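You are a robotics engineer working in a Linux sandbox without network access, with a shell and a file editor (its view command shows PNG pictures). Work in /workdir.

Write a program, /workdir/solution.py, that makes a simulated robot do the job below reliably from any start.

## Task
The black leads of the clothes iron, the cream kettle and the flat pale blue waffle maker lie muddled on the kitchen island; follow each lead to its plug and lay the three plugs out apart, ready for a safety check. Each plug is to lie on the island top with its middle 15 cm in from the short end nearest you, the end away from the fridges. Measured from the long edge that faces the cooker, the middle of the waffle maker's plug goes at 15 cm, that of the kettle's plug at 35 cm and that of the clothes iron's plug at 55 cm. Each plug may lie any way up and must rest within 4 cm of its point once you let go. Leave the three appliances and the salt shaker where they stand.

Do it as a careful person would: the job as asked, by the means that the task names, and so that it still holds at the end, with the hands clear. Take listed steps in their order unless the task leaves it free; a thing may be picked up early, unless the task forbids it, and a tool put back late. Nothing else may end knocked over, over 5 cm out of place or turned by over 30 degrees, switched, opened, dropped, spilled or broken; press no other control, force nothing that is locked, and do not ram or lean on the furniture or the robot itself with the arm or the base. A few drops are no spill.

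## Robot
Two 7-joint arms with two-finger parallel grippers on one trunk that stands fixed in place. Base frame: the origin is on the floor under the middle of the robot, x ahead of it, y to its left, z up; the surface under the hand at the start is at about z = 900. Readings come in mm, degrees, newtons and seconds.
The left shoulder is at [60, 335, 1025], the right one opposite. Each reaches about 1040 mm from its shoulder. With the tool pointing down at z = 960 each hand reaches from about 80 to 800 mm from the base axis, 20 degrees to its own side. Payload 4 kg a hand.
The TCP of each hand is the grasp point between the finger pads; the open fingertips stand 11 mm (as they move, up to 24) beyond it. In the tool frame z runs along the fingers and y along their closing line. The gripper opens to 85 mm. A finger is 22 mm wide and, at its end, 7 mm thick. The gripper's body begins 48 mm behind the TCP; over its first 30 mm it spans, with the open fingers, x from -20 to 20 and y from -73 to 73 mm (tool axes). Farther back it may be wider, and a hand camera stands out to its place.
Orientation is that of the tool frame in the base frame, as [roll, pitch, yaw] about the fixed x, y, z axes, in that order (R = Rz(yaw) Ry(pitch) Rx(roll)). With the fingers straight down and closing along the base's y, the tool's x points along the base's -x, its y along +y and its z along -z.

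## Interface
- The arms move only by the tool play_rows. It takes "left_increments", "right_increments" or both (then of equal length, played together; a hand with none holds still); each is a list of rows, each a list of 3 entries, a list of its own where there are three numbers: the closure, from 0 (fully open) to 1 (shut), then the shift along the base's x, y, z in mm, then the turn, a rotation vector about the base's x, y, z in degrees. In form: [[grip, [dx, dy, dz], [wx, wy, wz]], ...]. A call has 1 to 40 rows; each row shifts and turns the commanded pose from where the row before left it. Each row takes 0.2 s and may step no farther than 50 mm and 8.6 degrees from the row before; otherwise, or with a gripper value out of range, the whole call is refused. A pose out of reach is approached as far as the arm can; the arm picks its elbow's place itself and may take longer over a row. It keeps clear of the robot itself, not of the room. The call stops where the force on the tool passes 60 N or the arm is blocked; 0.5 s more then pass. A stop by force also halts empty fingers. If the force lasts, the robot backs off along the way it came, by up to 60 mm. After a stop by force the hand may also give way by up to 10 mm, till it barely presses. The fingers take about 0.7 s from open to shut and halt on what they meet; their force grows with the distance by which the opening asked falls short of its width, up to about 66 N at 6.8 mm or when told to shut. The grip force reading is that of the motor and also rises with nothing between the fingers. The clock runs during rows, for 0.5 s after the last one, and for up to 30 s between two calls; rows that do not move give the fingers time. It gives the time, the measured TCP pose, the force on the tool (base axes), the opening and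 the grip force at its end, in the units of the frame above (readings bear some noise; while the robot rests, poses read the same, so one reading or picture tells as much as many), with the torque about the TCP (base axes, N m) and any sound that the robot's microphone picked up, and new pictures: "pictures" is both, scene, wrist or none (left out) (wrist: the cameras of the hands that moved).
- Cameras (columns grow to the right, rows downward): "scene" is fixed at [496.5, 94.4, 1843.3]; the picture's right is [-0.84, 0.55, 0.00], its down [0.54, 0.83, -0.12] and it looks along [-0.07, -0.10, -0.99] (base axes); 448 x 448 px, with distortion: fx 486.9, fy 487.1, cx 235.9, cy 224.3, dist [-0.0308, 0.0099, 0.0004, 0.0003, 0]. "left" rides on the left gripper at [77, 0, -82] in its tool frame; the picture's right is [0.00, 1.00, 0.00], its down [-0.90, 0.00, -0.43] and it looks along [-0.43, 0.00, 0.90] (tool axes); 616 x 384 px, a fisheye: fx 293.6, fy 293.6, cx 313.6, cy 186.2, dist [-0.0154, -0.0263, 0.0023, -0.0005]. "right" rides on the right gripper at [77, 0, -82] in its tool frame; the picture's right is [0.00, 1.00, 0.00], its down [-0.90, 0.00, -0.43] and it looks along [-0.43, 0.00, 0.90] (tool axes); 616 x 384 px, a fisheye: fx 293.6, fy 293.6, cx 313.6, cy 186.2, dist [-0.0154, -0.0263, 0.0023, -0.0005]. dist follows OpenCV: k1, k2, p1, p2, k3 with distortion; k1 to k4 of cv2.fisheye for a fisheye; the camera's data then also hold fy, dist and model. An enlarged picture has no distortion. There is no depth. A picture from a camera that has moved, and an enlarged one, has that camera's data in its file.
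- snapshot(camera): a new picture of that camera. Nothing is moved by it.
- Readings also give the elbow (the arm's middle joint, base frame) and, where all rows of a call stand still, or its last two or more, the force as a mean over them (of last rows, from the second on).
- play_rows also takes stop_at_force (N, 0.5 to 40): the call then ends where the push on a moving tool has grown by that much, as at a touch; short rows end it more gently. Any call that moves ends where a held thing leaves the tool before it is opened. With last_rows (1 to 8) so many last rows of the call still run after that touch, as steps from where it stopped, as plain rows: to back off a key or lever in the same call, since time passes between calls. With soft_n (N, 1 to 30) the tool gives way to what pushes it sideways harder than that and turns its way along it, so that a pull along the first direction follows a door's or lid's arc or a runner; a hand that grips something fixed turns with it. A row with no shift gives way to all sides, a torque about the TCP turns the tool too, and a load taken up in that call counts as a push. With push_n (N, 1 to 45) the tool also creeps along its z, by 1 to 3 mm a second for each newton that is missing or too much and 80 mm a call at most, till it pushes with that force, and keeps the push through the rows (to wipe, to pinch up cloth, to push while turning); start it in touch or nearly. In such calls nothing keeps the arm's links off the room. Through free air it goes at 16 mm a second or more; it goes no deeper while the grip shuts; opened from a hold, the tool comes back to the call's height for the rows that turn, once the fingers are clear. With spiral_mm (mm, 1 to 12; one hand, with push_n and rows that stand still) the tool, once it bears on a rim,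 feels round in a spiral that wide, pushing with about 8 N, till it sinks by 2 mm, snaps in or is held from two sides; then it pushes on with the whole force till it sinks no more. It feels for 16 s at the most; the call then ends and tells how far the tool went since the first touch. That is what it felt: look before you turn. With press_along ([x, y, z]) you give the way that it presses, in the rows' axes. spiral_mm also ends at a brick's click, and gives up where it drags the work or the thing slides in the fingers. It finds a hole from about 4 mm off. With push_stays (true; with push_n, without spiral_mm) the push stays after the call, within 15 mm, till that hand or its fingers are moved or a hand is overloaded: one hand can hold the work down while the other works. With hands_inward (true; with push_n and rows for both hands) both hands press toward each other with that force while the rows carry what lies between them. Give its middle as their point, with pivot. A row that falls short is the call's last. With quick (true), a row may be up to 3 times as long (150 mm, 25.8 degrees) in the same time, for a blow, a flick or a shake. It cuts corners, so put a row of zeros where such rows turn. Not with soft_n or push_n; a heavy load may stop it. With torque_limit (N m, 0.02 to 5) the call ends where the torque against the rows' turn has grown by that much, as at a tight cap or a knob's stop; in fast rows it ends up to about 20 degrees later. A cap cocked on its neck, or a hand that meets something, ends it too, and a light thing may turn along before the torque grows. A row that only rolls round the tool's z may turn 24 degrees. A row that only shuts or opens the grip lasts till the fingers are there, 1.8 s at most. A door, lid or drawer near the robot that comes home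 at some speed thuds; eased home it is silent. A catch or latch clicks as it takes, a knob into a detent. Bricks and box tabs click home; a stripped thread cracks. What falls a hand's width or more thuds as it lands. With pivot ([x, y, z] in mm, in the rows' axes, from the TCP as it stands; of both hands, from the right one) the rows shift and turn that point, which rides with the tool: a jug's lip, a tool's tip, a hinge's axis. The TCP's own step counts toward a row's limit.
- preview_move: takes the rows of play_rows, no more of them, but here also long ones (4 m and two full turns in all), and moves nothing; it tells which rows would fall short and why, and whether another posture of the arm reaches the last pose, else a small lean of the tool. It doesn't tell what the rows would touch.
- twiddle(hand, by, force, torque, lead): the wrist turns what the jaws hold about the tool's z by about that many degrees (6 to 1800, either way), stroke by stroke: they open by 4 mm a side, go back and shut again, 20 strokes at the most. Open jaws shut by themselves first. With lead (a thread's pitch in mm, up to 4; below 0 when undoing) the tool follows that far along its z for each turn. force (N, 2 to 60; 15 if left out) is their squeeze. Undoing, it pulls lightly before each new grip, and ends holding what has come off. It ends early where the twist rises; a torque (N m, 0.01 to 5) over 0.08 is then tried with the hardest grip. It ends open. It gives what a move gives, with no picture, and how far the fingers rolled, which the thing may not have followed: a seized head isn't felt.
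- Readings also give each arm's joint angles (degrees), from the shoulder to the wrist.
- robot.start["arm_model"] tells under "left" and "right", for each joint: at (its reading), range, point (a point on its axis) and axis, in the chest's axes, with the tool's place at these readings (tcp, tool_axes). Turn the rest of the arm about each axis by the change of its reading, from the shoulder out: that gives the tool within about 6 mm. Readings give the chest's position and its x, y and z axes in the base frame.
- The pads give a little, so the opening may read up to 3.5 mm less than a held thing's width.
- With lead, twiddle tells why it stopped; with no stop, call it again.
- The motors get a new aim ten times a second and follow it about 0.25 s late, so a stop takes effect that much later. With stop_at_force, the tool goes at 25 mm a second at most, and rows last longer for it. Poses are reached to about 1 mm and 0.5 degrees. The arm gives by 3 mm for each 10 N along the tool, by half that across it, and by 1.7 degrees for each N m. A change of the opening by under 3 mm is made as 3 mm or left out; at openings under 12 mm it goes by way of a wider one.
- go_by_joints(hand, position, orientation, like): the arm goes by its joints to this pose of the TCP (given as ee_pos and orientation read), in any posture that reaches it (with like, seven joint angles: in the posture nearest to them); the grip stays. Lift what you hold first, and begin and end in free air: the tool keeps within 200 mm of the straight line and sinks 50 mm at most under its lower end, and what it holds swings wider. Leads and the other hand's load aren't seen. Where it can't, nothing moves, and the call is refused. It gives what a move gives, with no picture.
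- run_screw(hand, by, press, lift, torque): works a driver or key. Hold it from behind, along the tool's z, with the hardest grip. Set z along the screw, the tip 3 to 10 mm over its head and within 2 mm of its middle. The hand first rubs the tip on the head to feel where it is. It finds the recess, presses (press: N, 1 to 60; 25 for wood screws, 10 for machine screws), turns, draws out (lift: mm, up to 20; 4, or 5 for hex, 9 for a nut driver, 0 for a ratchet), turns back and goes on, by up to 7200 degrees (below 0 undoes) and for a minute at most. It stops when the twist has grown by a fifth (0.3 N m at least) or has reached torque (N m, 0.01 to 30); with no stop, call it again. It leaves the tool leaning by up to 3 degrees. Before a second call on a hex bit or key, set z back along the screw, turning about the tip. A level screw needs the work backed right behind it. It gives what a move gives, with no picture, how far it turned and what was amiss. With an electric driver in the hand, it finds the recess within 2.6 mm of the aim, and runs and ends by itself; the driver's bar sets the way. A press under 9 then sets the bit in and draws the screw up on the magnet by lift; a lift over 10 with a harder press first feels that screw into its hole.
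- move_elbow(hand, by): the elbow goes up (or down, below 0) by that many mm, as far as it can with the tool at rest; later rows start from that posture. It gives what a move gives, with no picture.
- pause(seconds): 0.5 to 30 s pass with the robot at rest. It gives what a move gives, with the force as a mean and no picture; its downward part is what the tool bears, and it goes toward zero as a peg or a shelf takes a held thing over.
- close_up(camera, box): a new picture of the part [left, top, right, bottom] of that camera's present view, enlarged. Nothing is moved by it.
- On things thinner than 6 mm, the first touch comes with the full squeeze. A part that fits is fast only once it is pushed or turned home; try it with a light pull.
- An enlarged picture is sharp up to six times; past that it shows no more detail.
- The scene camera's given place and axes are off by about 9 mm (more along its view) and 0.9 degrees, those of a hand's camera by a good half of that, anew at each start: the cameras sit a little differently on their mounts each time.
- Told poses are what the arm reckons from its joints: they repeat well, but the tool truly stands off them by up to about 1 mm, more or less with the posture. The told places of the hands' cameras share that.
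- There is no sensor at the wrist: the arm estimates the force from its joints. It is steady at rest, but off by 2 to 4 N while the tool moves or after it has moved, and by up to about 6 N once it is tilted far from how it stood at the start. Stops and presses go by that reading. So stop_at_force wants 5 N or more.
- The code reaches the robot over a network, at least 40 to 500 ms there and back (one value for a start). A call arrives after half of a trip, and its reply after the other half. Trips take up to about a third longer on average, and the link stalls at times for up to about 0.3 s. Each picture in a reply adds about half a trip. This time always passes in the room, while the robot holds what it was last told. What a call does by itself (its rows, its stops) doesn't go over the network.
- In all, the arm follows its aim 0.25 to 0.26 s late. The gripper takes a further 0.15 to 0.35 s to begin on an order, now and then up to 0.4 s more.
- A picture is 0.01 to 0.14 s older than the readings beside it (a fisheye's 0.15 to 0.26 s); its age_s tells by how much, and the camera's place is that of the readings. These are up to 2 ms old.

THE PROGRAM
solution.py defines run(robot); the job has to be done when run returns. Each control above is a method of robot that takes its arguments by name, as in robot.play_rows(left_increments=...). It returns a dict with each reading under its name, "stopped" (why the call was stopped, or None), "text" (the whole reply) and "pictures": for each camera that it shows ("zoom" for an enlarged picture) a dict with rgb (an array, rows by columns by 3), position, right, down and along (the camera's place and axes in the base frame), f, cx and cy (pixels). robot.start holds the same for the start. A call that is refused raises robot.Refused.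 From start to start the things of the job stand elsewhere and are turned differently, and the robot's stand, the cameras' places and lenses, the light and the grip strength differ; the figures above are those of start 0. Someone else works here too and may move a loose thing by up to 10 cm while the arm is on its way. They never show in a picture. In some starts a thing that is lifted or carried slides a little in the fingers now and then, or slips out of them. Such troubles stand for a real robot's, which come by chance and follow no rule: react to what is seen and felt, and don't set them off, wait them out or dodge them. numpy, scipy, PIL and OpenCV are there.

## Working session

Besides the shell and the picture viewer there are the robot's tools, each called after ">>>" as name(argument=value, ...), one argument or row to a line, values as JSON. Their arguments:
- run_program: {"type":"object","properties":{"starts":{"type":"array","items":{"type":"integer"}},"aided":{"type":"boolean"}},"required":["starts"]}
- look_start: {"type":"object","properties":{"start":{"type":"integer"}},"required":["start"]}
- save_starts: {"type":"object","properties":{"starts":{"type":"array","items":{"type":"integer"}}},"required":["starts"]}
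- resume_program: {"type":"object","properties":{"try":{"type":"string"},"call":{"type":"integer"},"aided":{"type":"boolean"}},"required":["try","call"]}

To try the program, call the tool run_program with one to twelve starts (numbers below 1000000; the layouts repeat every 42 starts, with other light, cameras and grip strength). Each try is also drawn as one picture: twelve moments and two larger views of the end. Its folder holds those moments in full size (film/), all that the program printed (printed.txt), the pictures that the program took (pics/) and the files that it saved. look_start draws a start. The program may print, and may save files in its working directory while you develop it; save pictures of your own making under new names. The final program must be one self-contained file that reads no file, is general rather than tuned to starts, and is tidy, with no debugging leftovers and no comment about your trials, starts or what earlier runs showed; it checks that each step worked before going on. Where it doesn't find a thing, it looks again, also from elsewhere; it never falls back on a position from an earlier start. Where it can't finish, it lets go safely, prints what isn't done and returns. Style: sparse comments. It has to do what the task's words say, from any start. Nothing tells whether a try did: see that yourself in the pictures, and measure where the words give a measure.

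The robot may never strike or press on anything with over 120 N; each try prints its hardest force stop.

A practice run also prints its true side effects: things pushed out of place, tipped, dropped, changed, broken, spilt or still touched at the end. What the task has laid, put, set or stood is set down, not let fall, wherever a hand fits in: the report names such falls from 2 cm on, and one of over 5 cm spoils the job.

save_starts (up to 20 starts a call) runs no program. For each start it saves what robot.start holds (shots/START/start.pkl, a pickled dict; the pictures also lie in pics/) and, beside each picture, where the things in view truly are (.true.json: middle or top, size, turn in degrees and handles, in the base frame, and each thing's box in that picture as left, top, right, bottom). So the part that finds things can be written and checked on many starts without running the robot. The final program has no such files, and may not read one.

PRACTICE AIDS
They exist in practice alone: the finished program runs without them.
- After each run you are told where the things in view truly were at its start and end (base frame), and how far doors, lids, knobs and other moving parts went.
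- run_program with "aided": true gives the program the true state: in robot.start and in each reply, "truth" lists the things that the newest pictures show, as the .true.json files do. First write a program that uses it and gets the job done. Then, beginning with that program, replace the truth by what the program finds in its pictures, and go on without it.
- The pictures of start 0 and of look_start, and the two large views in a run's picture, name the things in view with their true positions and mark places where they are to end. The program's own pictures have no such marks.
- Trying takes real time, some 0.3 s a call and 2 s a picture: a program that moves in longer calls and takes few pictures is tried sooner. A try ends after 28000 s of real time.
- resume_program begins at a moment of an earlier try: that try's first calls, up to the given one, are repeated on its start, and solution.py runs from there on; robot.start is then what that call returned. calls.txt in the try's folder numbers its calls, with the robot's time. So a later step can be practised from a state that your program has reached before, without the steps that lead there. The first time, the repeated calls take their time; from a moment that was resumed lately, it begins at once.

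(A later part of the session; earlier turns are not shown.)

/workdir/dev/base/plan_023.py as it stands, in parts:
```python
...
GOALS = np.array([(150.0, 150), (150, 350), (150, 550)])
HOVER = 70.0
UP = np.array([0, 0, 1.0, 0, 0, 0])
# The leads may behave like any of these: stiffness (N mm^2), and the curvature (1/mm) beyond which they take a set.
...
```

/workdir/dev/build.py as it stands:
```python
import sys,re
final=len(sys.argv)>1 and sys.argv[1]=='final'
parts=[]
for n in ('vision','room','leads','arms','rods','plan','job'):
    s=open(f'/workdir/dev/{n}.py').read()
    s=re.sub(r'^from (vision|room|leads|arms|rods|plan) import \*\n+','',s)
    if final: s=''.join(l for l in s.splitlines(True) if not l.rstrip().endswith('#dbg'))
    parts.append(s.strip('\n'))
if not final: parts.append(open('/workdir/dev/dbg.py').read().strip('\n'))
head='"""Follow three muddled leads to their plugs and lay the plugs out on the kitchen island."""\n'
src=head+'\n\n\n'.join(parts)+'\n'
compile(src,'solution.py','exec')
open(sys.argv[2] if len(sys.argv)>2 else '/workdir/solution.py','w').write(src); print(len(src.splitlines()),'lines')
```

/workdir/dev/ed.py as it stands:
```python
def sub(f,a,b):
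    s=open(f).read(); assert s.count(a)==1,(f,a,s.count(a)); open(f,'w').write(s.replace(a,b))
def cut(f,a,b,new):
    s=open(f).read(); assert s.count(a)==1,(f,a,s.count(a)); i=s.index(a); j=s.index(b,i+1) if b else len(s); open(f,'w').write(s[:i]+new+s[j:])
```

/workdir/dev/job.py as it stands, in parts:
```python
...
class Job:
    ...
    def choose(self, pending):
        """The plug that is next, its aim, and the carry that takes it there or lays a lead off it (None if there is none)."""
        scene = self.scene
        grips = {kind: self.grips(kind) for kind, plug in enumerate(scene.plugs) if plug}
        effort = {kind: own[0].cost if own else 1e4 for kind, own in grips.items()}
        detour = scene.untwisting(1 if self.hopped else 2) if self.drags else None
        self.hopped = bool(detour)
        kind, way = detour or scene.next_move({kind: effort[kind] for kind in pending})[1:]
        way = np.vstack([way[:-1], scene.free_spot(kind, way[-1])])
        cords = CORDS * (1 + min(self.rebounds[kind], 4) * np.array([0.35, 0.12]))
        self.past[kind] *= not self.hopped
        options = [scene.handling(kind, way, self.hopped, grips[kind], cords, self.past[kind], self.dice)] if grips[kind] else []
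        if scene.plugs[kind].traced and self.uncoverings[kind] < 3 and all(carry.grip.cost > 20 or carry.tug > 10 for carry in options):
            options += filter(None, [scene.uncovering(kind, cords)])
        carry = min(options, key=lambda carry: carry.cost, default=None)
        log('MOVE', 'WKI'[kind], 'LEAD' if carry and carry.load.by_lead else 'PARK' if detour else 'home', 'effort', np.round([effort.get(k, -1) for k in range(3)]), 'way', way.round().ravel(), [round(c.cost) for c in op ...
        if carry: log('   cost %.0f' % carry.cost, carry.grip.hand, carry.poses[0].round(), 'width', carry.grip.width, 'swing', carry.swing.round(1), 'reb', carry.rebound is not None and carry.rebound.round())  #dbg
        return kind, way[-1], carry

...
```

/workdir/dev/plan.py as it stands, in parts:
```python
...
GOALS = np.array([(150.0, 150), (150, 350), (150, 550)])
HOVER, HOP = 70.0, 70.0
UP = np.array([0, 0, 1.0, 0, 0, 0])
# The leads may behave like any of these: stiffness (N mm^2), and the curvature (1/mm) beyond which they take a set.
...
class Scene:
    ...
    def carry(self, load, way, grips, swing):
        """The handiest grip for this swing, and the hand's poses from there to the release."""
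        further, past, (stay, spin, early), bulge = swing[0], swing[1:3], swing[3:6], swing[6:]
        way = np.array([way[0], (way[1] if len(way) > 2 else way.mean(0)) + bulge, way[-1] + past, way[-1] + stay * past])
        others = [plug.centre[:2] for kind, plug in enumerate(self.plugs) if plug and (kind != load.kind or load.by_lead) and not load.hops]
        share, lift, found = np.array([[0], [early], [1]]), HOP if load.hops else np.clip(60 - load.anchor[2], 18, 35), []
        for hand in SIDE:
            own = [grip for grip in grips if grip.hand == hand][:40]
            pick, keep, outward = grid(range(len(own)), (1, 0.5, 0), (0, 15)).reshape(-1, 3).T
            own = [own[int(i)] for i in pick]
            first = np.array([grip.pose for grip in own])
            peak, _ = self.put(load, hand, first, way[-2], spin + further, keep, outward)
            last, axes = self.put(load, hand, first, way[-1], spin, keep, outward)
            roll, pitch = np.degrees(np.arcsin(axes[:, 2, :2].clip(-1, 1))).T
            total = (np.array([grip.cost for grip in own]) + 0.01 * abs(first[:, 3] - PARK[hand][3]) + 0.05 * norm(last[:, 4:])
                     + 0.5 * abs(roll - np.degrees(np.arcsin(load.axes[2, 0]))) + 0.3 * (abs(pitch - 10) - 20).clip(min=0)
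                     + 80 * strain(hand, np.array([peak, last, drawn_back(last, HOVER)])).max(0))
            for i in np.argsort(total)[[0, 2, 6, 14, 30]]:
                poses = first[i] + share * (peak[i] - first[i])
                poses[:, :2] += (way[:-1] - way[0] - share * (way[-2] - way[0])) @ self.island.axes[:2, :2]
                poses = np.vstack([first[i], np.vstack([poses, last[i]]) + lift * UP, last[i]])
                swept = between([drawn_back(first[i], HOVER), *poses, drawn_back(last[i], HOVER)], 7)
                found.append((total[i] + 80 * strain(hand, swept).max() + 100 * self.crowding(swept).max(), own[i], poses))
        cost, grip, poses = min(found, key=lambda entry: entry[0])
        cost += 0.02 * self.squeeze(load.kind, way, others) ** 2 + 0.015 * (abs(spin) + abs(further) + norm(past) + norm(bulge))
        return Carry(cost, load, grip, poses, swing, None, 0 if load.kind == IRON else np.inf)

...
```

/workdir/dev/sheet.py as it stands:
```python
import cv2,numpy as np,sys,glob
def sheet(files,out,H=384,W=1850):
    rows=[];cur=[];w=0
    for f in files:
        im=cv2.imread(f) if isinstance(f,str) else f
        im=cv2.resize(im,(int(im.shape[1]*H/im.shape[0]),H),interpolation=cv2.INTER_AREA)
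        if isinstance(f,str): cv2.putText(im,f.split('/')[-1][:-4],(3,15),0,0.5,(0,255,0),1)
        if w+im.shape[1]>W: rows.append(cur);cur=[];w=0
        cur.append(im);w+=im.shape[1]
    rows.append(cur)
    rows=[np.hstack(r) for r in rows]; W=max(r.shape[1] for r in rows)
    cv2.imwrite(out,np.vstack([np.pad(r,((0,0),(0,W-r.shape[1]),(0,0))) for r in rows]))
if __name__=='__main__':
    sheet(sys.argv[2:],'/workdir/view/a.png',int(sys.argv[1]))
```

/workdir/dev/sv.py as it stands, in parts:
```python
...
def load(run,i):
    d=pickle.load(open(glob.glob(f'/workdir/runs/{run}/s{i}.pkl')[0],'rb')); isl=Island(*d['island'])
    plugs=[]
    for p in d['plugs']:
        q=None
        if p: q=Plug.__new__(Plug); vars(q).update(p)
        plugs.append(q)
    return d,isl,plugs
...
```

>>> run_program(
  starts=[42,48,49,51,55,56,58,61],
  aided=true,
)

```text
start 42: the program ran to its end; ended at 365 s after 127 calls; force stops 0; side effects: none; picture: runs/026_start42/film.png
truly, at the start (base frame, mm): waffle iron plug middle [486.0, -146.0, 922.0], turned 128.0 degrees; kettle base plug middle [548.0, -110.0, 921.0], turned -122.0 degrees; iron plug middle [723.0, -23.0, 921.0], turned -48.0 degrees; kettle base cord middle [561.0, -56.0, 916.0]; waffle iron cord middle [599.0, -116.0, 928.0]; kettle lid middle [730.0, -188.0, 1115.0], turned to -0.0 degrees (shut 0.0, open 82.0); waffle iron lid middle [628.0, -402.0, 955.0], turned to -0.0 degrees (shut 0.0, open 100.0); waffle iron middle [635.0, -408.0, 931.0], turned 45.0 degrees; iron cord middle [695.0, -82.0, 917.0]; kettle middle [751.0, -169.0, 1014.0], turned 45.0 degrees; kettle base middle [728.0, -191.0, 911.0], turned 45.0 degrees
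truly, at the end (base frame, mm): waffle iron plug middle [435.0, -126.0, 920.0], turned 112.0 degrees; island top top [887.0, -329.0, 900.0], turned -45.0 degrees; kettle base plug middle [549.0, 11.0, 922.0], turned 12.0 degrees; iron plug middle [704.0, 160.0, 921.0], turned -48.0 degrees; waffle iron lid middle [628.0, -402.0, 955.0], turned to -0.0 degrees (shut 0.0, open 100.0); waffle iron middle [635.0, -408.0, 931.0], turned 45.0 degrees; waffle iron dial middle [758.0, -461.0, 931.0], turned to 0.0 degrees (shut 0.0, open 200.0)
truly, parts that move: kettle lid turns from 0 (shut) to 82 (open) degrees: -0 at the start, -0 to -0 on the way, -0 at the end; waffle iron lid turns from 0 (shut) to 100 (open) degrees: -0 at the start, -0 to -0 on the way, -0 at the end; waffle iron dial turns from 0 (shut) to 200 (open) degrees: 0 at the start, 0 to 0 on the way, 0 at the end; kettle switch turns from 0 (shut) to 14 (open) degrees: 0 at the start, 0 to 0 on the way, 0 at the end; right stool seat slides from 0 (shut) to 140 (open) mm: 135 at the start, 135 to 135 on the way, 135 at the end; iron heat dial turns from 0 (shut) to 270 (open) degrees: 0 at the start, 0 to 0 on the way, 0 at the end
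The three plugs lie at their points.
[29.  2. 18.] surveys 4 {'MOVE': 3} {} t365 real 1212

start 48: the program ran to its end; ended at 492 s after 164 calls; force stops 0; side effects: none; picture: runs/026_start48/film.png
truly, at the start (base frame, mm): waffle iron plug middle [554.0, -110.0, 921.0], turned -170.0 degrees; island top top [887.0, -329.0, 900.0], turned -45.0 degrees; kettle base plug middle [727.0, -11.0, 921.0], turned 147.0 degrees; iron plug middle [740.0, 76.0, 921.0], turned 133.0 degrees; kettle base cord middle [673.0, -12.0, 920.0]; waffle iron cord middle [614.0, -96.0, 916.0]; kettle lid middle [730.0, -188.0, 1115.0], turned to -0.0 degrees (shut 0.0, open 82.0); waffle iron lid middle [628.0, -402.0, 955.0], turned to -0.0 degrees (shut 0.0, open 100.0)
truly, at the end (base frame, mm): waffle iron plug middle [403.0, -128.0, 921.0], turned 122.0 degrees; island top top [887.0, -329.0, 900.0], turned -45.0 degrees; kettle base plug middle [533.0, 4.0, 921.0], turned -99.0 degrees; iron plug middle [696.0, 148.0, 921.0], turned 130.0 degrees; waffle iron lid middle [628.0, -402.0, 955.0], turned to -0.0 degrees (shut 0.0, open 100.0); waffle iron middle [635.0, -408.0, 931.0], turned 45.0 degrees; waffle iron dial middle [758.0, -461.0, 931.0], turned to 0.0 degrees (shut 0.0, open 200.0)
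truly, parts that move: kettle lid turns from 0 (shut) to 82 (open) degrees: -0 at the start, -0 to -0 on the way, -0 at the end; waffle iron lid turns from 0 (shut) to 100 (open) degrees: -0 at the start, -0 to -0 on the way, -0 at the end; waffle iron dial turns from 0 (shut) to 200 (open) degrees: 0 at the start, 0 to 0 on the way, 0 at the end; kettle switch turns from 0 (shut) to 14 (open) degrees: 0 at the start, 0 to 0 on the way, 0 at the end; iron heat dial turns from 0 (shut) to 270 (open) degrees: 0 at the start, 0 to 0 on the way, 0 at the end; right stool seat slides from 0 (shut) to 140 (open) mm: 135 at the start, 135 to 135 on the way, 135 at the end
The three plugs lie at their points.
[ 4. 15.  8.] surveys 5 {'left the tool': 1, 'MOVE': 4, 'FAILED': 1} {} t492 real 1460

start 49: the program ran to its end; ended at 371 s after 123 calls; force stops 0; side effects: none; picture: runs/026_start49/film.png
truly, at the start (base frame, mm): waffle iron plug middle [514.0, -81.0, 921.0], turned -46.0 degrees; island top top [923.0, -293.0, 900.0], turned -45.0 degrees; kettle base plug middle [558.0, 2.0, 921.0], turned 161.0 degrees; iron plug middle [726.0, -12.0, 921.0], turned 51.0 degrees; waffle iron cord middle [511.0, -212.0, 912.0]; kettle base cord middle [644.0, 24.0, 911.0]; kettle lid middle [766.0, -153.0, 1115.0], turned to -0.0 degrees (shut 0.0, open 82.0); waffle iron lid middle [664.0, -367.0, 955.0], turned to -0.0 degrees (shut 0.0, open 100.0)
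truly, at the end (base frame, mm): waffle iron plug middle [441.0, -98.0, 921.0], turned -35.0 degrees; island top top [923.0, -293.0, 900.0], turned -45.0 degrees; kettle base plug middle [581.0, 45.0, 921.0], turned 141.0 degrees; iron plug middle [720.0, 168.0, 921.0], turned 61.0 degrees; waffle iron lid middle [664.0, -367.0, 955.0], turned to -0.0 degrees (shut 0.0, open 100.0); waffle iron middle [670.0, -373.0, 931.0], turned 45.0 degrees; waffle iron cord middle [497.0, -226.0, 913.0]; waffle iron dial middle [793.0, -425.0, 931.0], turned to 0.0 degrees (shut 0.0, open 200.0)
truly, parts that move: kettle lid turns from 0 (shut) to 82 (open) degrees: -0 at the start, -0 to -0 on the way, -0 at the end; waffle iron lid turns from 0 (shut) to 100 (open) degrees: -0 at the start, -0 to -0 on the way, -0 at the end; waffle iron dial turns from 0 (shut) to 200 (open) degrees: 0 at the start, 0 to 0 on the way, 0 at the end; kettle switch turns from 0 (shut) to 14 (open) degrees: 0 at the start, 0 to 0 on the way, 0 at the end; right stool seat slides from 0 (shut) to 140 (open) mm: 135 at the start, 135 to 135 on the way, 135 at the end; iron heat dial turns from 0 (shut) to 270 (open) degrees: 0 at the start, 0 to 0 on the way, 0 at the end
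The three plugs lie at their points.
[ 2.  2. 20.] surveys 4 {'MOVE': 3} {} t370 real 1146

start 51: the program ran to its end; ended at 387 s after 134 calls; force stops 0; side effects: none; picture: runs/026_start51/film.png
truly, at the start (base frame, mm): waffle iron plug middle [495.0, -83.0, 921.0], turned 156.0 degrees; island top top [923.0, -293.0, 900.0], turned -45.0 degrees; kettle base plug middle [620.0, -114.0, 921.0], turned 129.0 degrees; iron plug middle [657.0, 36.0, 921.0], turned -134.0 degrees; waffle iron cord middle [599.0, -68.0, 912.0]; kettle base cord middle [671.0, -29.0, 913.0]; kettle lid middle [766.0, -153.0, 1115.0], turned to -0.0 degrees (shut 0.0, open 82.0)
truly, at the end (base frame, mm): waffle iron plug middle [441.0, -92.0, 921.0], turned 125.0 degrees; island top top [923.0, -293.0, 900.0], turned -45.0 degrees; kettle base plug middle [577.0, 44.0, 921.0], turned 63.0 degrees; iron plug middle [724.0, 189.0, 921.0], turned -129.0 degrees; waffle iron lid middle [664.0, -367.0, 955.0], turned to -0.0 degrees (shut 0.0, open 100.0); waffle iron middle [670.0, -373.0, 931.0], turned 45.0 degrees; waffle iron dial middle [793.0, -425.0, 931.0], turned to 0.0 degrees (shut 0.0, open 200.0)
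truly, parts that move: kettle lid turns from 0 (shut) to 82 (open) degrees: -0 at the start, -0 to -0 on the way, -0 at the end; waffle iron lid turns from 0 (shut) to 100 (open) degrees: -0 at the start, -0 to -0 on the way, -0 at the end; waffle iron dial turns from 0 (shut) to 200 (open) degrees: 0 at the start, 0 to 0 on the way, 0 at the end; kettle switch turns from 0 (shut) to 14 (open) degrees: 0 at the start, 0 to 0 on the way, 0 at the end; iron heat dial turns from 0 (shut) to 270 (open) degrees: 0 at the start, 0 to 0 on the way, 0 at the end; right stool seat slides from 0 (shut) to 140 (open) mm: 135 at the start, 135 to 135 on the way, 135 at the end
The three plugs lie at their points.
[4. 6. 2.] surveys 4 {'MOVE': 3} {} t386 real 1158

start 55: the program ran to its end; ended at 914 s after 330 calls; force stops 0; side effects: none; picture: runs/026_start55/film.png
truly, at the start (base frame, mm): waffle iron plug middle [504.0, -66.0, 921.0], turned 110.0 degrees; island top top [923.0, -293.0, 900.0], turned -45.0 degrees; kettle base plug middle [587.0, -6.0, 921.0], turned -10.0 degrees; iron plug middle [694.0, 52.0, 921.0], turned -178.0 degrees; kettle base cord middle [618.0, -115.0, 919.0]; waffle iron cord middle [642.0, -73.0, 921.0]; kettle lid middle [766.0, -153.0, 1115.0], turned to -0.0 degrees (shut 0.0, open 82.0); waffle iron lid middle [664.0, -367.0, 955.0], turned to -0.0 degrees (shut 0.0, open 100.0)
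truly, at the end (base frame, mm): waffle iron plug middle [429.0, -101.0, 919.0], turned 138.0 degrees; island top top [923.0, -293.0, 900.0], turned -45.0 degrees; kettle base plug middle [598.0, 44.0, 916.0], turned 19.0 degrees; iron plug middle [729.0, 189.0, 921.0], turned -171.0 degrees; waffle iron lid middle [664.0, -367.0, 955.0], turned to -0.0 degrees (shut 0.0, open 100.0); waffle iron middle [670.0, -373.0, 931.0], turned 45.0 degrees; waffle iron dial middle [793.0, -425.0, 931.0], turned to 0.0 degrees (shut 0.0, open 200.0)
truly, parts that move: kettle lid turns from 0 (shut) to 82 (open) degrees: -0 at the start, -0 to -0 on the way, -0 at the end; waffle iron lid turns from 0 (shut) to 100 (open) degrees: -0 at the start, -0 to -0 on the way, -0 at the end; waffle iron dial turns from 0 (shut) to 200 (open) degrees: 0 at the start, 0 to 0 on the way, 0 at the end; kettle switch turns from 0 (shut) to 14 (open) degrees: 0 at the start, 0 to 0 on the way, 0 at the end; right stool seat slides from 0 (shut) to 140 (open) mm: 135 at the start, 135 to 135 on the way, 135 at the end; iron heat dial turns from 0 (shut) to 270 (open) degrees: 0 at the start, 0 to 0 on the way, 0 at the end
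The three plugs lie at their points.
[14. 15.  5.] surveys 9 {'PARK': 4, 'MOVE': 8} {} t913 real 2955

start 56: the program ran to its end; ended at 413 s after 155 calls; force stops 0; side effects: none; picture: runs/026_start56/film.png
truly, at the start (base frame, mm): waffle iron plug middle [649.0, -59.0, 921.0], turned 164.0 degrees; island top top [958.0, -258.0, 900.0], turned -45.0 degrees; kettle base plug middle [736.0, 28.0, 921.0], turned -28.0 degrees; iron plug middle [733.0, 127.0, 921.0], turned 171.0 degrees; kettle base cord middle [667.0, -52.0, 916.0]
truly, at the end (base frame, mm): waffle iron plug middle [479.0, -49.0, 918.0], turned 163.0 degrees; island top top [958.0, -258.0, 900.0], turned -45.0 degrees; kettle base plug middle [624.0, 85.0, 921.0], turned 29.0 degrees; iron plug middle [762.0, 226.0, 921.0], turned 173.0 degrees; waffle iron lid middle [699.0, -331.0, 955.0], turned to -0.0 degrees (shut 0.0, open 100.0); waffle iron middle [705.0, -338.0, 931.0], turned 45.0 degrees
truly, parts that move: waffle iron lid turns from 0 (shut) to 100 (open) degrees: -0 at the start, -0 to -0 on the way, -0 at the end; kettle lid turns from 0 (shut) to 82 (open) degrees: -0 at the start, -0 to -0 on the way, -0 at the end; waffle iron dial turns from 0 (shut) to 200 (open) degrees: 0 at the start, 0 to 0 on the way, 0 at the end; kettle switch turns from 0 (shut) to 14 (open) degrees: 0 at the start, 0 to 0 on the way, 0 at the end; right stool seat slides from 0 (shut) to 140 (open) mm: 135 at the start, 135 to 135 on the way, 135 at the end; iron heat dial turns from 0 (shut) to 270 (open) degrees: 0 at the start, 0 to 0 on the way, 0 at the end
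The three plugs lie at their points.
[12.  7.  5.] surveys 4 {'MOVE': 3} {} t413 real 1346

start 58: the program ran to its end; ended at 363 s after 135 calls; force stops 0; side effects: none; picture: runs/026_start58/film.png
truly, at the start (base frame, mm): waffle iron plug middle [532.0, -32.0, 921.0], turned -94.0 degrees; island top top [923.0, -293.0, 900.0], turned -45.0 degrees; kettle base plug middle [677.0, -60.0, 921.0], turned -139.0 degrees; iron plug middle [730.0, 117.0, 921.0], turned -60.0 degrees; waffle iron cord middle [507.0, -142.0, 912.0]; kettle base cord middle [620.0, -32.0, 918.0]; kettle lid middle [766.0, -153.0, 1115.0], turned to -0.0 degrees (shut 0.0, open 82.0); waffle iron lid middle [664.0, -367.0, 955.0], turned to -0.0 degrees (shut 0.0, open 100.0)
truly, at the end (base frame, mm): waffle iron plug middle [438.0, -93.0, 921.0], turned -52.0 degrees; kettle base plug middle [587.0, 35.0, 920.0], turned 21.0 degrees; iron plug middle [719.0, 181.0, 921.0], turned -59.0 degrees; waffle iron lid middle [664.0, -367.0, 955.0], turned to -0.0 degrees (shut 0.0, open 100.0); waffle iron middle [670.0, -373.0, 931.0], turned 45.0 degrees; waffle iron cord middle [486.0, -211.0, 912.0]; waffle iron dial middle [793.0, -425.0, 931.0], turned to 0.0 degrees (shut 0.0, open 200.0)
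truly, parts that move: kettle lid turns from 0 (shut) to 82 (open) degrees: -0 at the start, -0 to -0 on the way, -0 at the end; waffle iron lid turns from 0 (shut) to 100 (open) degrees: -0 at the start, -0 to -0 on the way, -0 at the end; waffle iron dial turns from 0 (shut) to 200 (open) degrees: 0 at the start, 0 to 0 on the way, 0 at the end; kettle switch turns from 0 (shut) to 14 (open) degrees: 0 at the start, 0 to 0 on the way, 0 at the end; right stool seat slides from 0 (shut) to 140 (open) mm: 135 at the start, 135 to 135 on the way, 135 at the end; iron heat dial turns from 0 (shut) to 270 (open) degrees: 0 at the start, 0 to 0 on the way, 0 at the end
The three plugs lie at their points.
[ 4. 11.  8.] surveys 4 {'MOVE': 3} {} t363 real 1291

start 61: the program ran to its end; ended at 358 s after 125 calls; force stops 0; side effects: none; picture: runs/026_start61/film.png
truly, at the start (base frame, mm): waffle iron plug middle [541.0, -100.0, 920.0], turned 43.0 degrees; island top top [923.0, -293.0, 900.0], turned -45.0 degrees; kettle base plug middle [610.0, 76.0, 921.0], turned -90.0 degrees; iron plug middle [713.0, 118.0, 921.0], turned -96.0 degrees; kettle base cord middle [588.0, -17.0, 912.0]; waffle iron cord middle [648.0, -110.0, 919.0]; kettle lid middle [766.0, -153.0, 1115.0], turned to -0.0 degrees (shut 0.0, open 82.0); waffle iron lid middle [664.0, -367.0, 955.0], turned to -0.0 degrees (shut 0.0, open 100.0); kettle middle [786.0, -133.0, 1014.0], turned 45.0 degrees; kettle base middle [764.0, -156.0, 911.0], turned 45.0 degrees; waffle iron middle [670.0, -373.0, 931.0], turned 45.0 degrees
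truly, at the end (base frame, mm): waffle iron plug middle [442.0, -96.0, 919.0], turned -35.0 degrees; island top top [923.0, -293.0, 900.0], turned -45.0 degrees; kettle base plug middle [585.0, 37.0, 921.0], turned -110.0 degrees; iron plug middle [725.0, 187.0, 921.0], turned -97.0 degrees; waffle iron lid middle [664.0, -367.0, 955.0], turned to -0.0 degrees (shut 0.0, open 100.0); waffle iron middle [670.0, -373.0, 931.0], turned 45.0 degrees; waffle iron dial middle [793.0, -425.0, 931.0], turned to 0.0 degrees (shut 0.0, open 200.0)
truly, parts that move: kettle lid turns from 0 (shut) to 82 (open) degrees: -0 at the start, -0 to -0 on the way, -0 at the end; waffle iron lid turns from 0 (shut) to 100 (open) degrees: -0 at the start, -0 to -0 on the way, -0 at the end; waffle iron dial turns from 0 (shut) to 200 (open) degrees: 0 at the start, 0 to 0 on the way, 0 at the end; kettle switch turns from 0 (shut) to 14 (open) degrees: 0 at the start, 0 to 0 on the way, 0 at the end; right stool seat slides from 0 (shut) to 140 (open) mm: 135 at the start, 135 to 135 on the way, 135 at the end; iron heat dial turns from 0 (shut) to 270 (open) degrees: 0 at the start, 0 to 0 on the way, 0 at the end
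The three plugs lie at their points.
[1. 9. 1.] surveys 4 {'MOVE': 3} {} t358 real 1021
```

```bash
cd /workdir/dev; export OMP_NUM_THREADS=1 OPENBLAS_NUM_THREADS=1; bash lg2.sh 026_start55 026_start48 026_start42 023_start47; grep -h "twist" ../runs/026_start55/log.txt; grep -n -A8 "left the tool" ../runs/026_start48/log.txt | cut -c1-230 | head -30; python sv.py 026_start55 0 1 2 3 4 5 6 7 8
```

```text
== 026_start55
S0 m32 L450 L320 L220 [69 52 138] | W home [1 38 5] c80 w36 spin46 g36.0 F5 tug 2.5
S1 m191 L450 L325 L220 [13 59 138] | I home [0 14 5] c6 w36 spin0 g36.0 F4 tug 0.0
S2 m269 L450 L320 L135 [13 59 5] | K home [0 7 4] c41 w36 spin-29 g36.5 F7 tug 3.0
S3 m149 L450 L320 L135 [110 9 5] | W PARK [21 2 5] c81 w36 spin29 g37.7 F5 tug 2.3
S4 m215 L450 L320 L135 [49 100 5] | K PARK [2 5 4] c61 w36 spin-12 g36.5 F4 tug 3.0
S5 m231 L450 L320 L140 [29 153 5] | W PARK [0 0 5] c98 w36 spin15 g36.0 F3 tug 2.1
S6 m87 L450 L310 L135 [116 153 5] | K PARK [6 2 5] c101 w36 spin30 g36.5 F3 tug 4.5
S7 m146 L450 L320 L135 [110 12 5] | W home [1 0 5] c83 w36 spin-15 g36.0 F6 tug 1.9
S8 m261 L450 L320 L135 [14 15 5] [14 15 5]
== 026_start48
S0 m31 L450 L325 L200 [150 181 91] | W home [0 6 11] c108 w36 spin-75 g36.0 F5 tug 1.4
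S1 m180 L450 L325 L170 [5 181 91] | K home [0 6 9] c50 w36 spin125 g40.0 F3 tug 3.0
S2 m178 L450 L320 L160 [4 15 92] | I home [0 0 5] c6 w36 spin0 g36.0 SLIP F3 tug 0.0 stopped in ro FAILED carry
S3 m182 L450 L325 L180 [4 15 62] | I home [0 0 5] c6 w36 spin0 g36.0 F6 tug 0.0
S4 m179 L450 L325 L135 [4 15 8] [4 15 8]
== 026_start42
S0 m29 L445 L325 L430 [81 119 177] | W home [2 22 12] c107 w36 spin-10 g36.8 F2 tug 1.5
S1 m40 L445 L320 L435 [7 116 177] | I home [1 12 6] c15 w36 spin0 g36.1 F3 tug 0.0
S2 m48 L445 L320 L335 [24 116 18] | K home [0 1 4] c93 w36 spin126 g37.3 F4 tug 3.3
S3 m89 L450 L330 L335 [29 2 18] [29 2 18]
== 023_start47
S0 m156 L455 L325 L245 [182 109 169] | K home [45 1 2] c144 w36 spin69 g36.7 F4 tug 3.8
S1 m234 L445 L325 L240 [185 19 169] | I home [58 -1 2] c3 w36 spin0 g36.0 F3 tug 0.0
S2 m183 L450 L325 L205 [185 120 7] | K home [41 6 -1] c126 w36 spin31 g36.7 F5 tug 5.6
S3 m220 L445 L320 L195 [188 15 15] | W home [22 -1 -1] c99 w36 spin-8 g39.6 FAILED take
S4 m263 L450 L325 L195 [187 15 15] | W home [48 -1 -1] c104 w36 spin-9 FAILED take
S5 m195 L440 L320 L195 [193 15 15] | W home [44 -1 -1] c111 w36 spin-5 g43.2 FAILED take
S6 m218 L450 L320 L195 [194 15 15] | W home [78 -1 -1] c159 w36 spin-14 g36.4 F6 tug 6.8
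S7 m252 L450 L320 L195 [12 15 15] [12 15 15]
   twist -2.0 [101.   2.]
   twist -2.0 [246. 100.]
   twist -2.0 [226. 143.]
   twist -1.0 [ 92. 143.]
   twist 0.0 [ 98. -12.]
41:   stopped stopped in row 9 (left hand): the held thing left the tool [[2.6, 1.9, 0.4]]
42-   peak        w( 145, 150, 21) y-103 t  9 k( 144, 336, 21) y  36 t 16 i( 213, 546, 22) y -92 t  8 [ 4. 15. 64.] t323 
43-   over        w( 145, 150, 21) y-103 t  9 k( 144, 336, 21) y  36 t 16 i( 213, 546, 22) y -92 t  8 [ 4. 15. 64.] t323 
44-   forces [0, 3, 3] tug 0.0 stopped in row 9 (le
45-   watch [(30, 0.1), (24, 0.1)]
46-   free [0, 0, 2, 1, 3, 3, 3, 2, 2, 1] w( 145, 150, 21) y-103 t  9 k( 144, 336, 21) y  36 t 16 i( 212, 546, 21) y -93 t  7 [ 4. 15. 62.] t340 
47-   FAILED carry
48-  fit 2.57
49-SURVEY 3 margin 182 | [147. 150.] m3 L450 e1 y0 t9/9 | [145. 334.] m3 L325 e1 y0 t14/16 | [211. 544.] m8 L180 e2 y0 t11/7  strays 312
```

View /workdir/view/a.png

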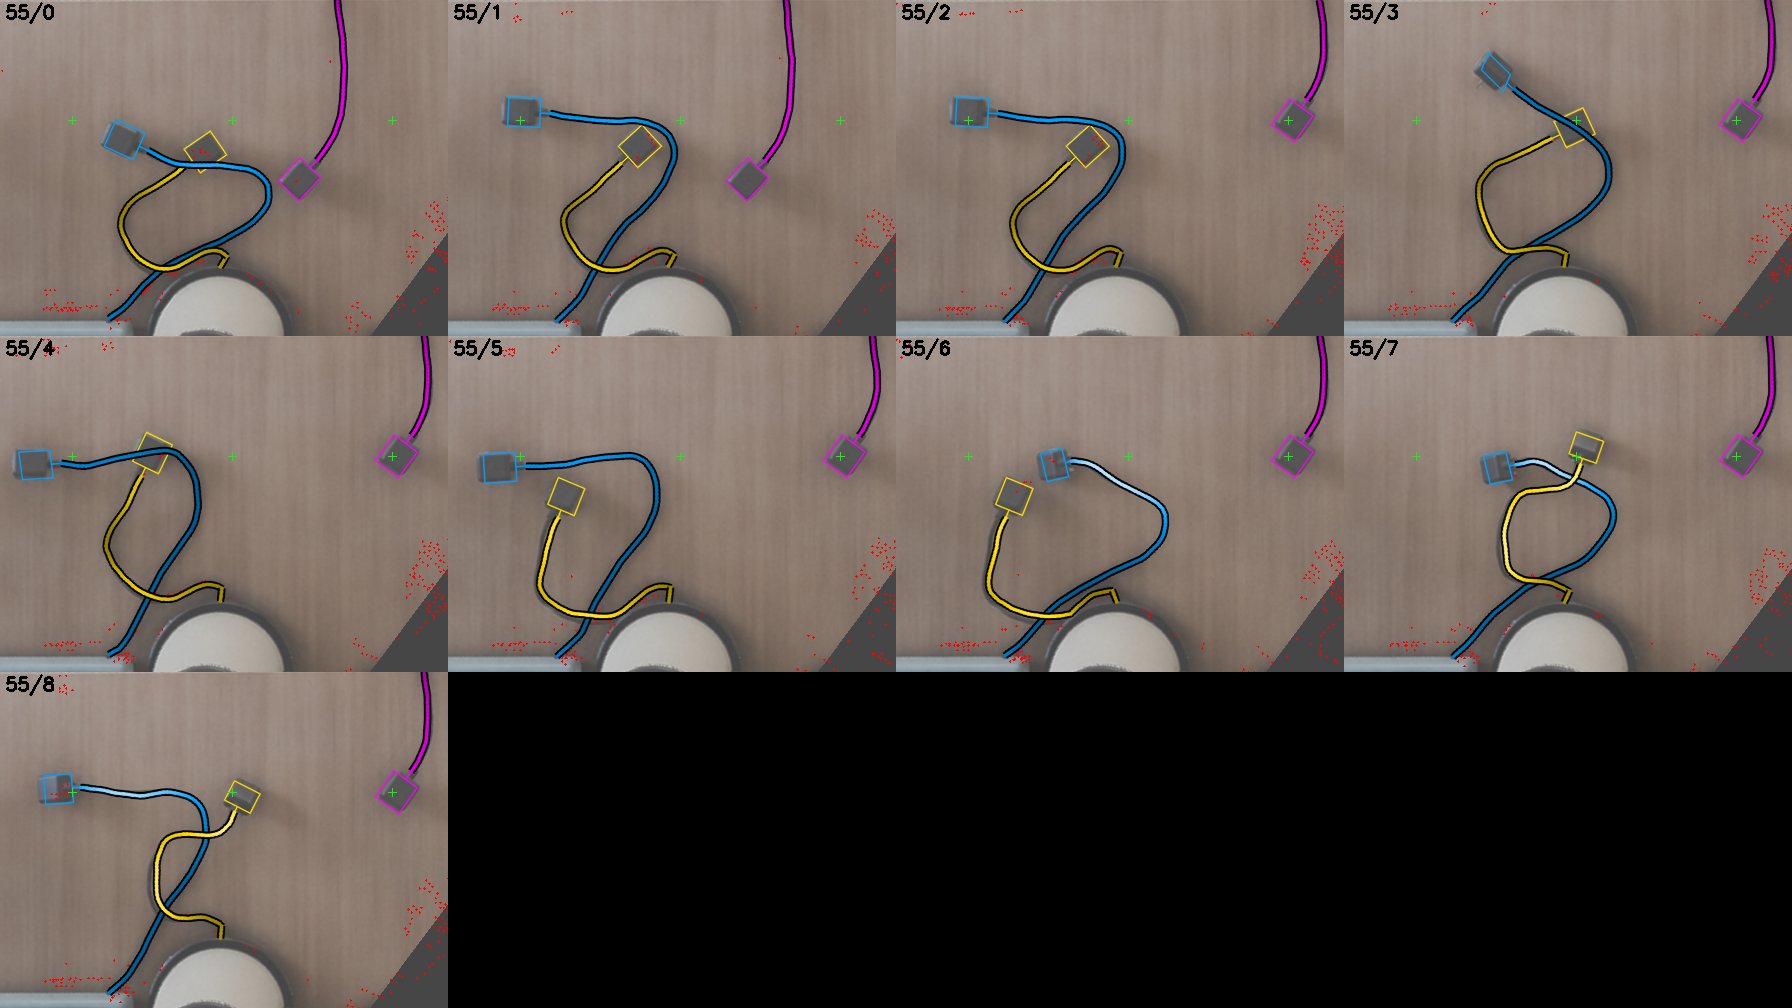

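```bash
cd /workdir/dev; python - <<'E'
from ed import *
f='plan.py'
sub(f,"HOVER, HOP = 70.0, 70.0\n","HOVER = 70.0\n")
sub(f,"HOP if load.hops else np.clip(60 - load.anchor[2], 18, 35), []","np.clip(60 - load.anchor[2], 18, 35) + 12 * load.hops, []")
sub('job.py',"if self.drags else None","if self.drags > 1 else None")
E
python build.py
```

```text
1686 lines
```

>>> run_program(
  starts=[63,67,68,74,73,59,79,95],
  aided=true,
)

```text
start 63: the program ran to its end; ended at 1373 s after 475 calls; force stops 0; side effects: none; picture: runs/027_start63/film.png
truly, at the start (base frame, mm): waffle iron plug middle [676.0, -13.0, 921.0], turned 32.0 degrees; island top top [958.0, -258.0, 900.0], turned -45.0 degrees; kettle base plug middle [715.0, 39.0, 921.0], turned 44.0 degrees; iron plug middle [783.0, 130.0, 921.0], turned 170.0 degrees; waffle iron cord middle [619.0, -130.0, 922.0]; kettle base cord middle [745.0, -44.0, 951.0]; kettle lid middle [801.0, -117.0, 1115.0], turned to -0.0 degrees (shut 0.0, open 82.0); waffle iron lid middle [699.0, -331.0, 955.0], turned to -0.0 degrees (shut 0.0, open 100.0); kettle middle [821.0, -98.0, 1014.0], turned 45.0 degrees; waffle iron middle [705.0, -338.0, 931.0], turned 45.0 degrees; kettle base middle [799.0, -120.0, 911.0], turned 45.0 degrees
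truly, at the end (base frame, mm): waffle iron plug middle [477.0, -62.0, 919.0], turned 124.0 degrees; kettle base plug middle [638.0, 71.0, 921.0], turned 44.0 degrees; iron plug middle [738.0, 217.0, 920.0], turned 160.0 degrees; waffle iron lid middle [699.0, -331.0, 955.0], turned to -0.0 degrees (shut 0.0, open 100.0); waffle iron middle [705.0, -338.0, 931.0], turned 45.0 degrees
truly, parts that move: kettle lid turns from 0 (shut) to 82 (open) degrees: -0 at the start, -0 to -0 on the way, -0 at the end; waffle iron lid turns from 0 (shut) to 100 (open) degrees: -0 at the start, -0 to -0 on the way, -0 at the end; kettle switch turns from 0 (shut) to 14 (open) degrees: 0 at the start, 0 to 0 on the way, 0 at the end; right stool seat slides from 0 (shut) to 140 (open) mm: 135 at the start, 135 to 135 on the way, 135 at the end; iron heat dial turns from 0 (shut) to 270 (open) degrees: 0 at the start, 0 to 0 on the way, 0 at the end
The three plugs lie at their points.
[ 1. 22. 22.] surveys 12 {'MOVE': 10} {} t1372 real 3686

start 67: the program ran to its end; ended at 737 s after 246 calls; force stops 0; side effects: none; picture: runs/027_start67/film.png
truly, at the start (base frame, mm): waffle iron plug middle [539.0, -55.0, 921.0], turned 101.0 degrees; island top top [958.0, -329.0, 900.0], turned -45.0 degrees; kettle base plug middle [659.0, 42.0, 921.0], turned 15.0 degrees; iron plug middle [740.0, 19.0, 921.0], turned -28.0 degrees; kettle base cord middle [657.0, -95.0, 912.0]; waffle iron cord middle [683.0, -99.0, 920.0]
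truly, at the end (base frame, mm): waffle iron plug middle [468.0, -131.0, 921.0], turned 107.0 degrees; island top top [958.0, -329.0, 900.0], turned -45.0 degrees; kettle base plug middle [619.0, 20.0, 921.0], turned -12.0 degrees; iron plug middle [751.0, 153.0, 923.0], turned 3.0 degrees; waffle iron lid middle [699.0, -402.0, 955.0], turned to -0.0 degrees (shut 0.0, open 100.0); waffle iron middle [705.0, -408.0, 931.0], turned 45.0 degrees
truly, parts that move: waffle iron lid turns from 0 (shut) to 100 (open) degrees: -0 at the start, -0 to -0 on the way, -0 at the end; kettle lid turns from 0 (shut) to 82 (open) degrees: -0 at the start, -0 to -0 on the way, -0 at the end; waffle iron dial turns from 0 (shut) to 200 (open) degrees: 0 at the start, 0 to 0 on the way, 0 at the end; kettle switch turns from 0 (shut) to 14 (open) degrees: 0 at the start, 0 to 0 on the way, 0 at the end; right stool seat slides from 0 (shut) to 140 (open) mm: 135 at the start, 135 to 135 on the way, 135 at the end; iron heat dial turns from 0 (shut) to 270 (open) degrees: 0 at the start, 0 to 0 on the way, 0 at the end
The three plugs lie at their points.
[ 8. 10.  9.] surveys 8 {'LEAD': 1, 'MOVE': 6, 'MISSING': 1} {} t737 real 2338

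start 68: the program ran to its end; ended at 382 s after 131 calls; force stops 0; side effects: none; picture: runs/027_start68/film.png
truly, at the start (base frame, mm): waffle iron plug middle [525.0, -21.0, 921.0], turned 150.0 degrees; island top top [923.0, -293.0, 900.0], turned -45.0 degrees; kettle base plug middle [662.0, 45.0, 921.0], turned -129.0 degrees; iron plug middle [708.0, 96.0, 921.0], turned -31.0 degrees; kettle base cord middle [612.0, -2.0, 911.0]; waffle iron cord middle [648.0, -61.0, 921.0]; kettle lid middle [766.0, -153.0, 1115.0], turned to -0.0 degrees (shut 0.0, open 82.0); waffle iron lid middle [664.0, -367.0, 955.0], turned to -0.0 degrees (shut 0.0, open 100.0)
truly, at the end (base frame, mm): waffle iron plug middle [442.0, -94.0, 921.0], turned 150.0 degrees; kettle base plug middle [575.0, 49.0, 921.0], turned -90.0 degrees; iron plug middle [715.0, 174.0, 918.0], turned -26.0 degrees; waffle iron lid middle [664.0, -367.0, 955.0], turned to -0.0 degrees (shut 0.0, open 100.0); waffle iron middle [670.0, -373.0, 931.0], turned 45.0 degrees; waffle iron dial middle [793.0, -425.0, 931.0], turned to 0.0 degrees (shut 0.0, open 200.0)
truly, parts that move: kettle lid turns from 0 (shut) to 82 (open) degrees: -0 at the start, -0 to -0 on the way, -0 at the end; waffle iron lid turns from 0 (shut) to 100 (open) degrees: -0 at the start, -0 to -0 on the way, -0 at the end; waffle iron dial turns from 0 (shut) to 200 (open) degrees: 0 at the start, 0 to 0 on the way, 0 at the end; kettle switch turns from 0 (shut) to 14 (open) degrees: 0 at the start, 0 to 0 on the way, 0 at the end; right stool seat slides from 0 (shut) to 140 (open) mm: 135 at the start, 135 to 135 on the way, 135 at the end; iron heat dial turns from 0 (shut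) to 270 (open) degrees: 0 at the start, 0 to 0 on the way, 0 at the end
The three plugs lie at their points.
[ 2.  9. 16.] surveys 4 {'MOVE': 3} {} t381 real 1072

start 74: the program ran to its end; ended at 425 s after 143 calls; force stops 0; side effects: none; picture: runs/027_start74/film.png
truly, at the start (base frame, mm): waffle iron plug middle [633.0, -113.0, 920.0], turned -119.0 degrees; island top top [958.0, -329.0, 900.0], turned -45.0 degrees; kettle base plug middle [688.0, -46.0, 921.0], turned -160.0 degrees; iron plug middle [761.0, 62.0, 921.0], turned 16.0 degrees; waffle iron cord middle [652.0, -104.0, 922.0]; kettle base cord middle [710.0, -17.0, 921.0]; kettle lid middle [801.0, -188.0, 1115.0], turned to -0.0 degrees (shut 0.0, open 82.0); waffle iron lid middle [699.0, -402.0, 955.0], turned to -0.0 degrees (shut 0.0, open 100.0); kettle middle [821.0, -169.0, 1014.0], turned 45.0 degrees; iron cord middle [799.0, -110.0, 918.0]; kettle base middle [799.0, -191.0, 911.0], turned 45.0 degrees; waffle iron middle [705.0, -408.0, 931.0], turned 45.0 degrees
truly, at the end (base frame, mm): waffle iron plug middle [460.0, -133.0, 921.0], turned 59.0 degrees; island top top [958.0, -329.0, 900.0], turned -45.0 degrees; kettle base plug middle [621.0, 9.0, 920.0], turned 152.0 degrees; iron plug middle [760.0, 150.0, 921.0], turned 14.0 degrees; waffle iron lid middle [699.0, -402.0, 955.0], turned to -0.0 degrees (shut 0.0, open 100.0); waffle iron middle [705.0, -408.0, 931.0], turned 45.0 degrees
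truly, parts that move: kettle lid turns from 0 (shut) to 82 (open) degrees: -0 at the start, -0 to -0 on the way, -0 at the end; waffle iron lid turns from 0 (shut) to 100 (open) degrees: -0 at the start, -0 to -0 on the way, -0 at the end; waffle iron dial turns from 0 (shut) to 200 (open) degrees: 0 at the start, 0 to 0 on the way, 0 at the end; kettle switch turns from 0 (shut) to 14 (open) degrees: 0 at the start, 0 to 0 on the way, 0 at the end; right stool seat slides from 0 (shut) to 140 (open) mm: 135 at the start, 135 to 135 on the way, 135 at the end; iron heat dial turns from 0 (shut) to 270 (open) degrees: 0 at the start, 0 to 0 on the way, 0 at the end
The three plugs lie at their points.
[17.  3.  1.] surveys 4 {'MOVE': 3} {} t425 real 1209

start 73: the program ran to its end; ended at 827 s after 359 calls; force stops 0; side effects: none; picture: runs/027_start73/film.png
truly, at the start (base frame, mm): waffle iron plug middle [567.0, -49.0, 921.0], turned 143.0 degrees; island top top [887.0, -329.0, 900.0], turned -45.0 degrees; kettle base plug middle [643.0, -69.0, 921.0], turned 71.0 degrees; iron plug middle [688.0, 30.0, 921.0], turned -157.0 degrees; waffle iron cord middle [577.0, -129.0, 922.0]; kettle base cord middle [665.0, -72.0, 948.0]; kettle lid middle [730.0, -188.0, 1115.0], turned to -0.0 degrees (shut 0.0, open 82.0); kettle middle [751.0, -169.0, 1014.0], turned 45.0 degrees; waffle iron lid middle [628.0, -402.0, 955.0], turned to -0.0 degrees (shut 0.0, open 100.0); iron cord middle [752.0, 28.0, 827.0]; kettle base middle [728.0, -191.0, 911.0], turned 45.0 degrees
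truly, at the end (base frame, mm): waffle iron plug middle [398.0, -135.0, 919.0], turned -175.0 degrees; island top top [887.0, -329.0, 900.0], turned -45.0 degrees; kettle base plug middle [557.0, 26.0, 929.0], turned 160.0 degrees; iron plug middle [690.0, 152.0, 921.0], turned -155.0 degrees; waffle iron lid middle [628.0, -402.0, 955.0], turned to -0.0 degrees (shut 0.0, open 100.0); waffle iron middle [635.0, -408.0, 931.0], turned 45.0 degrees; waffle iron dial middle [758.0, -461.0, 931.0], turned to 0.0 degrees (shut 0.0, open 200.0); waffle iron cord middle [486.0, -180.0, 910.0]
truly, parts that move: kettle lid turns from 0 (shut) to 82 (open) degrees: -0 at the start, -0 to -0 on the way, -0 at the end; waffle iron lid turns from 0 (shut) to 100 (open) degrees: -0 at the start, -0 to -0 on the way, -0 at the end; waffle iron dial turns from 0 (shut) to 200 (open) degrees: 0 at the start, 0 to 0 on the way, 0 at the end; kettle switch turns from 0 (shut) to 14 (open) degrees: 0 at the start, 0 to 0 on the way, 0 at the end; right stool seat slides from 0 (shut) to 140 (open) mm: 135 at the start, 135 to 135 on the way, 135 at the end; iron heat dial turns from 0 (shut) to 270 (open) degrees: 0 at the start, 0 to 0 on the way, 0 at the end
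The three plugs lie at their points.
[ 8. 19.  2.] surveys 7 {'LEAD': 3, 'CAUGHT': 3, 'SLIDE': 3, 'MOVE': 6} {'kettle lid': 19, 'kettle': 19, 'kettle base': 25, 'kettle switch': 19} t826 real 2725

start 59: the program ran to its end; ended at 549 s after 162 calls; force stops 0; side effects: none; picture: runs/027_start59/film.png
truly, at the start (base frame, mm): waffle iron plug middle [476.0, -60.0, 921.0], turned -23.0 degrees; island top top [887.0, -329.0, 900.0], turned -45.0 degrees; kettle base plug middle [658.0, -77.0, 921.0], turned 173.0 degrees; iron plug middle [706.0, 96.0, 921.0], turned -105.0 degrees; waffle iron cord middle [479.0, -223.0, 912.0]; kettle base cord middle [639.0, -62.0, 951.0]; kettle lid middle [730.0, -188.0, 1115.0], turned to -0.0 degrees (shut 0.0, open 82.0); waffle iron lid middle [628.0, -402.0, 955.0], turned to -0.0 degrees (shut 0.0, open 100.0)
truly, at the end (base frame, mm): waffle iron plug middle [405.0, -128.0, 921.0], turned -23.0 degrees; island top top [887.0, -329.0, 900.0], turned -45.0 degrees; kettle base plug middle [540.0, -7.0, 921.0], turned -45.0 degrees; iron plug middle [688.0, 152.0, 921.0], turned -106.0 degrees; waffle iron lid middle [628.0, -402.0, 955.0], turned to -0.0 degrees (shut 0.0, open 100.0); waffle iron middle [635.0, -408.0, 931.0], turned 45.0 degrees; waffle iron cord middle [467.0, -265.0, 913.0]; waffle iron dial middle [758.0, -461.0, 931.0], turned to 0.0 degrees (shut 0.0, open 200.0)
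truly, parts that move: kettle lid turns from 0 (shut) to 82 (open) degrees: -0 at the start, -0 to -0 on the way, -0 at the end; waffle iron lid turns from 0 (shut) to 100 (open) degrees: -0 at the start, -0 to -0 on the way, -0 at the end; waffle iron dial turns from 0 (shut) to 200 (open) degrees: 0 at the start, 0 to 0 on the way, 0 at the end; kettle switch turns from 0 (shut) to 14 (open) degrees: 0 at the start, 0 to 0 on the way, 0 at the end; right stool seat slides from 0 (shut) to 140 (open) mm: 135 at the start, 135 to 135 on the way, 135 at the end; iron heat dial turns from 0 (shut) to 270 (open) degrees: 0 at the start, 0 to 0 on the way, 0 at the end
The three plugs lie at their points.
[ 4. 18.  1.] surveys 5 {'MOVE': 4, 'LEAD': 1} {} t548 real 1463

start 79: the program ran to its end; ended at 167 s after 47 calls; force stops 0; side effects: none; picture: runs/027_start79/film.png
truly, at the start (base frame, mm): waffle iron plug middle [571.0, -165.0, 921.0], turned 13.0 degrees; island top top [887.0, -329.0, 900.0], turned -45.0 degrees; kettle base plug middle [652.0, -54.0, 921.0], turned 171.0 degrees; iron plug middle [723.0, 16.0, 921.0], turned 177.0 degrees; waffle iron cord middle [562.0, -253.0, 947.0]; kettle base cord middle [639.0, -53.0, 954.0]; kettle lid middle [730.0, -188.0, 1115.0], turned to -0.0 degrees (shut 0.0, open 82.0)
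truly, at the end (base frame, mm): waffle iron plug middle [571.0, -165.0, 921.0], turned 13.0 degrees; island top top [887.0, -329.0, 900.0], turned -45.0 degrees; kettle base plug middle [652.0, -54.0, 921.0], turned 171.0 degrees; iron plug middle [723.0, 16.0, 921.0], turned 177.0 degrees; waffle iron lid middle [628.0, -402.0, 955.0], turned to -0.0 degrees (shut 0.0, open 100.0); waffle iron middle [635.0, -408.0, 931.0], turned 45.0 degrees; waffle iron cord middle [562.0, -253.0, 947.0]; waffle iron dial middle [758.0, -461.0, 931.0], turned to 0.0 degrees (shut 0.0, open 200.0)
truly, parts that move: kettle lid turns from 0 (shut) to 82 (open) degrees: -0 at the start, -0 to -0 on the way, -0 at the end; waffle iron lid turns from 0 (shut) to 100 (open) degrees: -0 at the start, -0 to -0 on the way, -0 at the end; waffle iron dial turns from 0 (shut) to 200 (open) degrees: 0 at the start, 0 to 0 on the way, 0 at the end; kettle switch turns from 0 (shut) to 14 (open) degrees: 0 at the start, 0 to 0 on the way, 0 at the end; right stool seat slides from 0 (shut) to 140 (open) mm: 135 at the start, 135 to 135 on the way, 135 at the end; iron heat dial turns from 0 (shut) to 270 (open) degrees: 0 at the start, 0 to 0 on the way, 0 at the end
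Not done (the plugs can't be made out): the plug of the waffle maker and of the kettle and of the clothes iron.
[169. 123. 140.] surveys 0 {} {} t166 real 343

start 95: the program ran to its end; ended at 823 s after 346 calls; force stops 0; side effects: none; picture: runs/027_start95/film.png
truly, at the start (base frame, mm): waffle iron plug middle [651.0, -13.0, 921.0], turned 36.0 degrees; island top top [958.0, -258.0, 900.0], turned -45.0 degrees; kettle base plug middle [719.0, 88.0, 921.0], turned 61.0 degrees; iron plug middle [810.0, 121.0, 921.0], turned -3.0 degrees; waffle iron cord middle [637.0, -134.0, 980.0]; kettle base cord middle [700.0, -9.0, 929.0]; kettle lid middle [801.0, -117.0, 1115.0], turned to -0.0 degrees (shut 0.0, open 82.0)
truly, at the end (base frame, mm): waffle iron plug middle [477.0, -56.0, 920.0], turned 92.0 degrees; kettle base plug middle [614.0, 76.0, 920.0], turned 95.0 degrees; iron plug middle [758.0, 198.0, 921.0], turned 15.0 degrees; waffle iron lid middle [699.0, -331.0, 955.0], turned to -0.0 degrees (shut 0.0, open 100.0); waffle iron middle [705.0, -338.0, 931.0], turned 45.0 degrees
truly, parts that move: kettle lid turns from 0 (shut) to 82 (open) degrees: -0 at the start, -0 to -0 on the way, -0 at the end; waffle iron lid turns from 0 (shut) to 100 (open) degrees: -0 at the start, -0 to -0 on the way, -0 at the end; waffle iron dial turns from 0 (shut) to 200 (open) degrees: 0 at the start, 0 to 0 on the way, 0 at the end; kettle switch turns from 0 (shut) to 14 (open) degrees: 0 at the start, 0 to 0 on the way, 0 at the end; right stool seat slides from 0 (shut) to 140 (open) mm: 135 at the start, 135 to 135 on the way, 135 at the end; iron heat dial turns from 0 (shut) to 270 (open) degrees: 0 at the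 start, 0 to 0 on the way, 0 at the end
The three plugs lie at their points.
[ 5.  6. 24.] surveys 8 {'SLIDE': 1, 'MOVE': 7, 'FAILED': 1, 'LEAD': 3} {'kettle lid': 10, 'kettle': 12, 'kettle base': 11, 'kettle switch': 14} t822 real 2587
```

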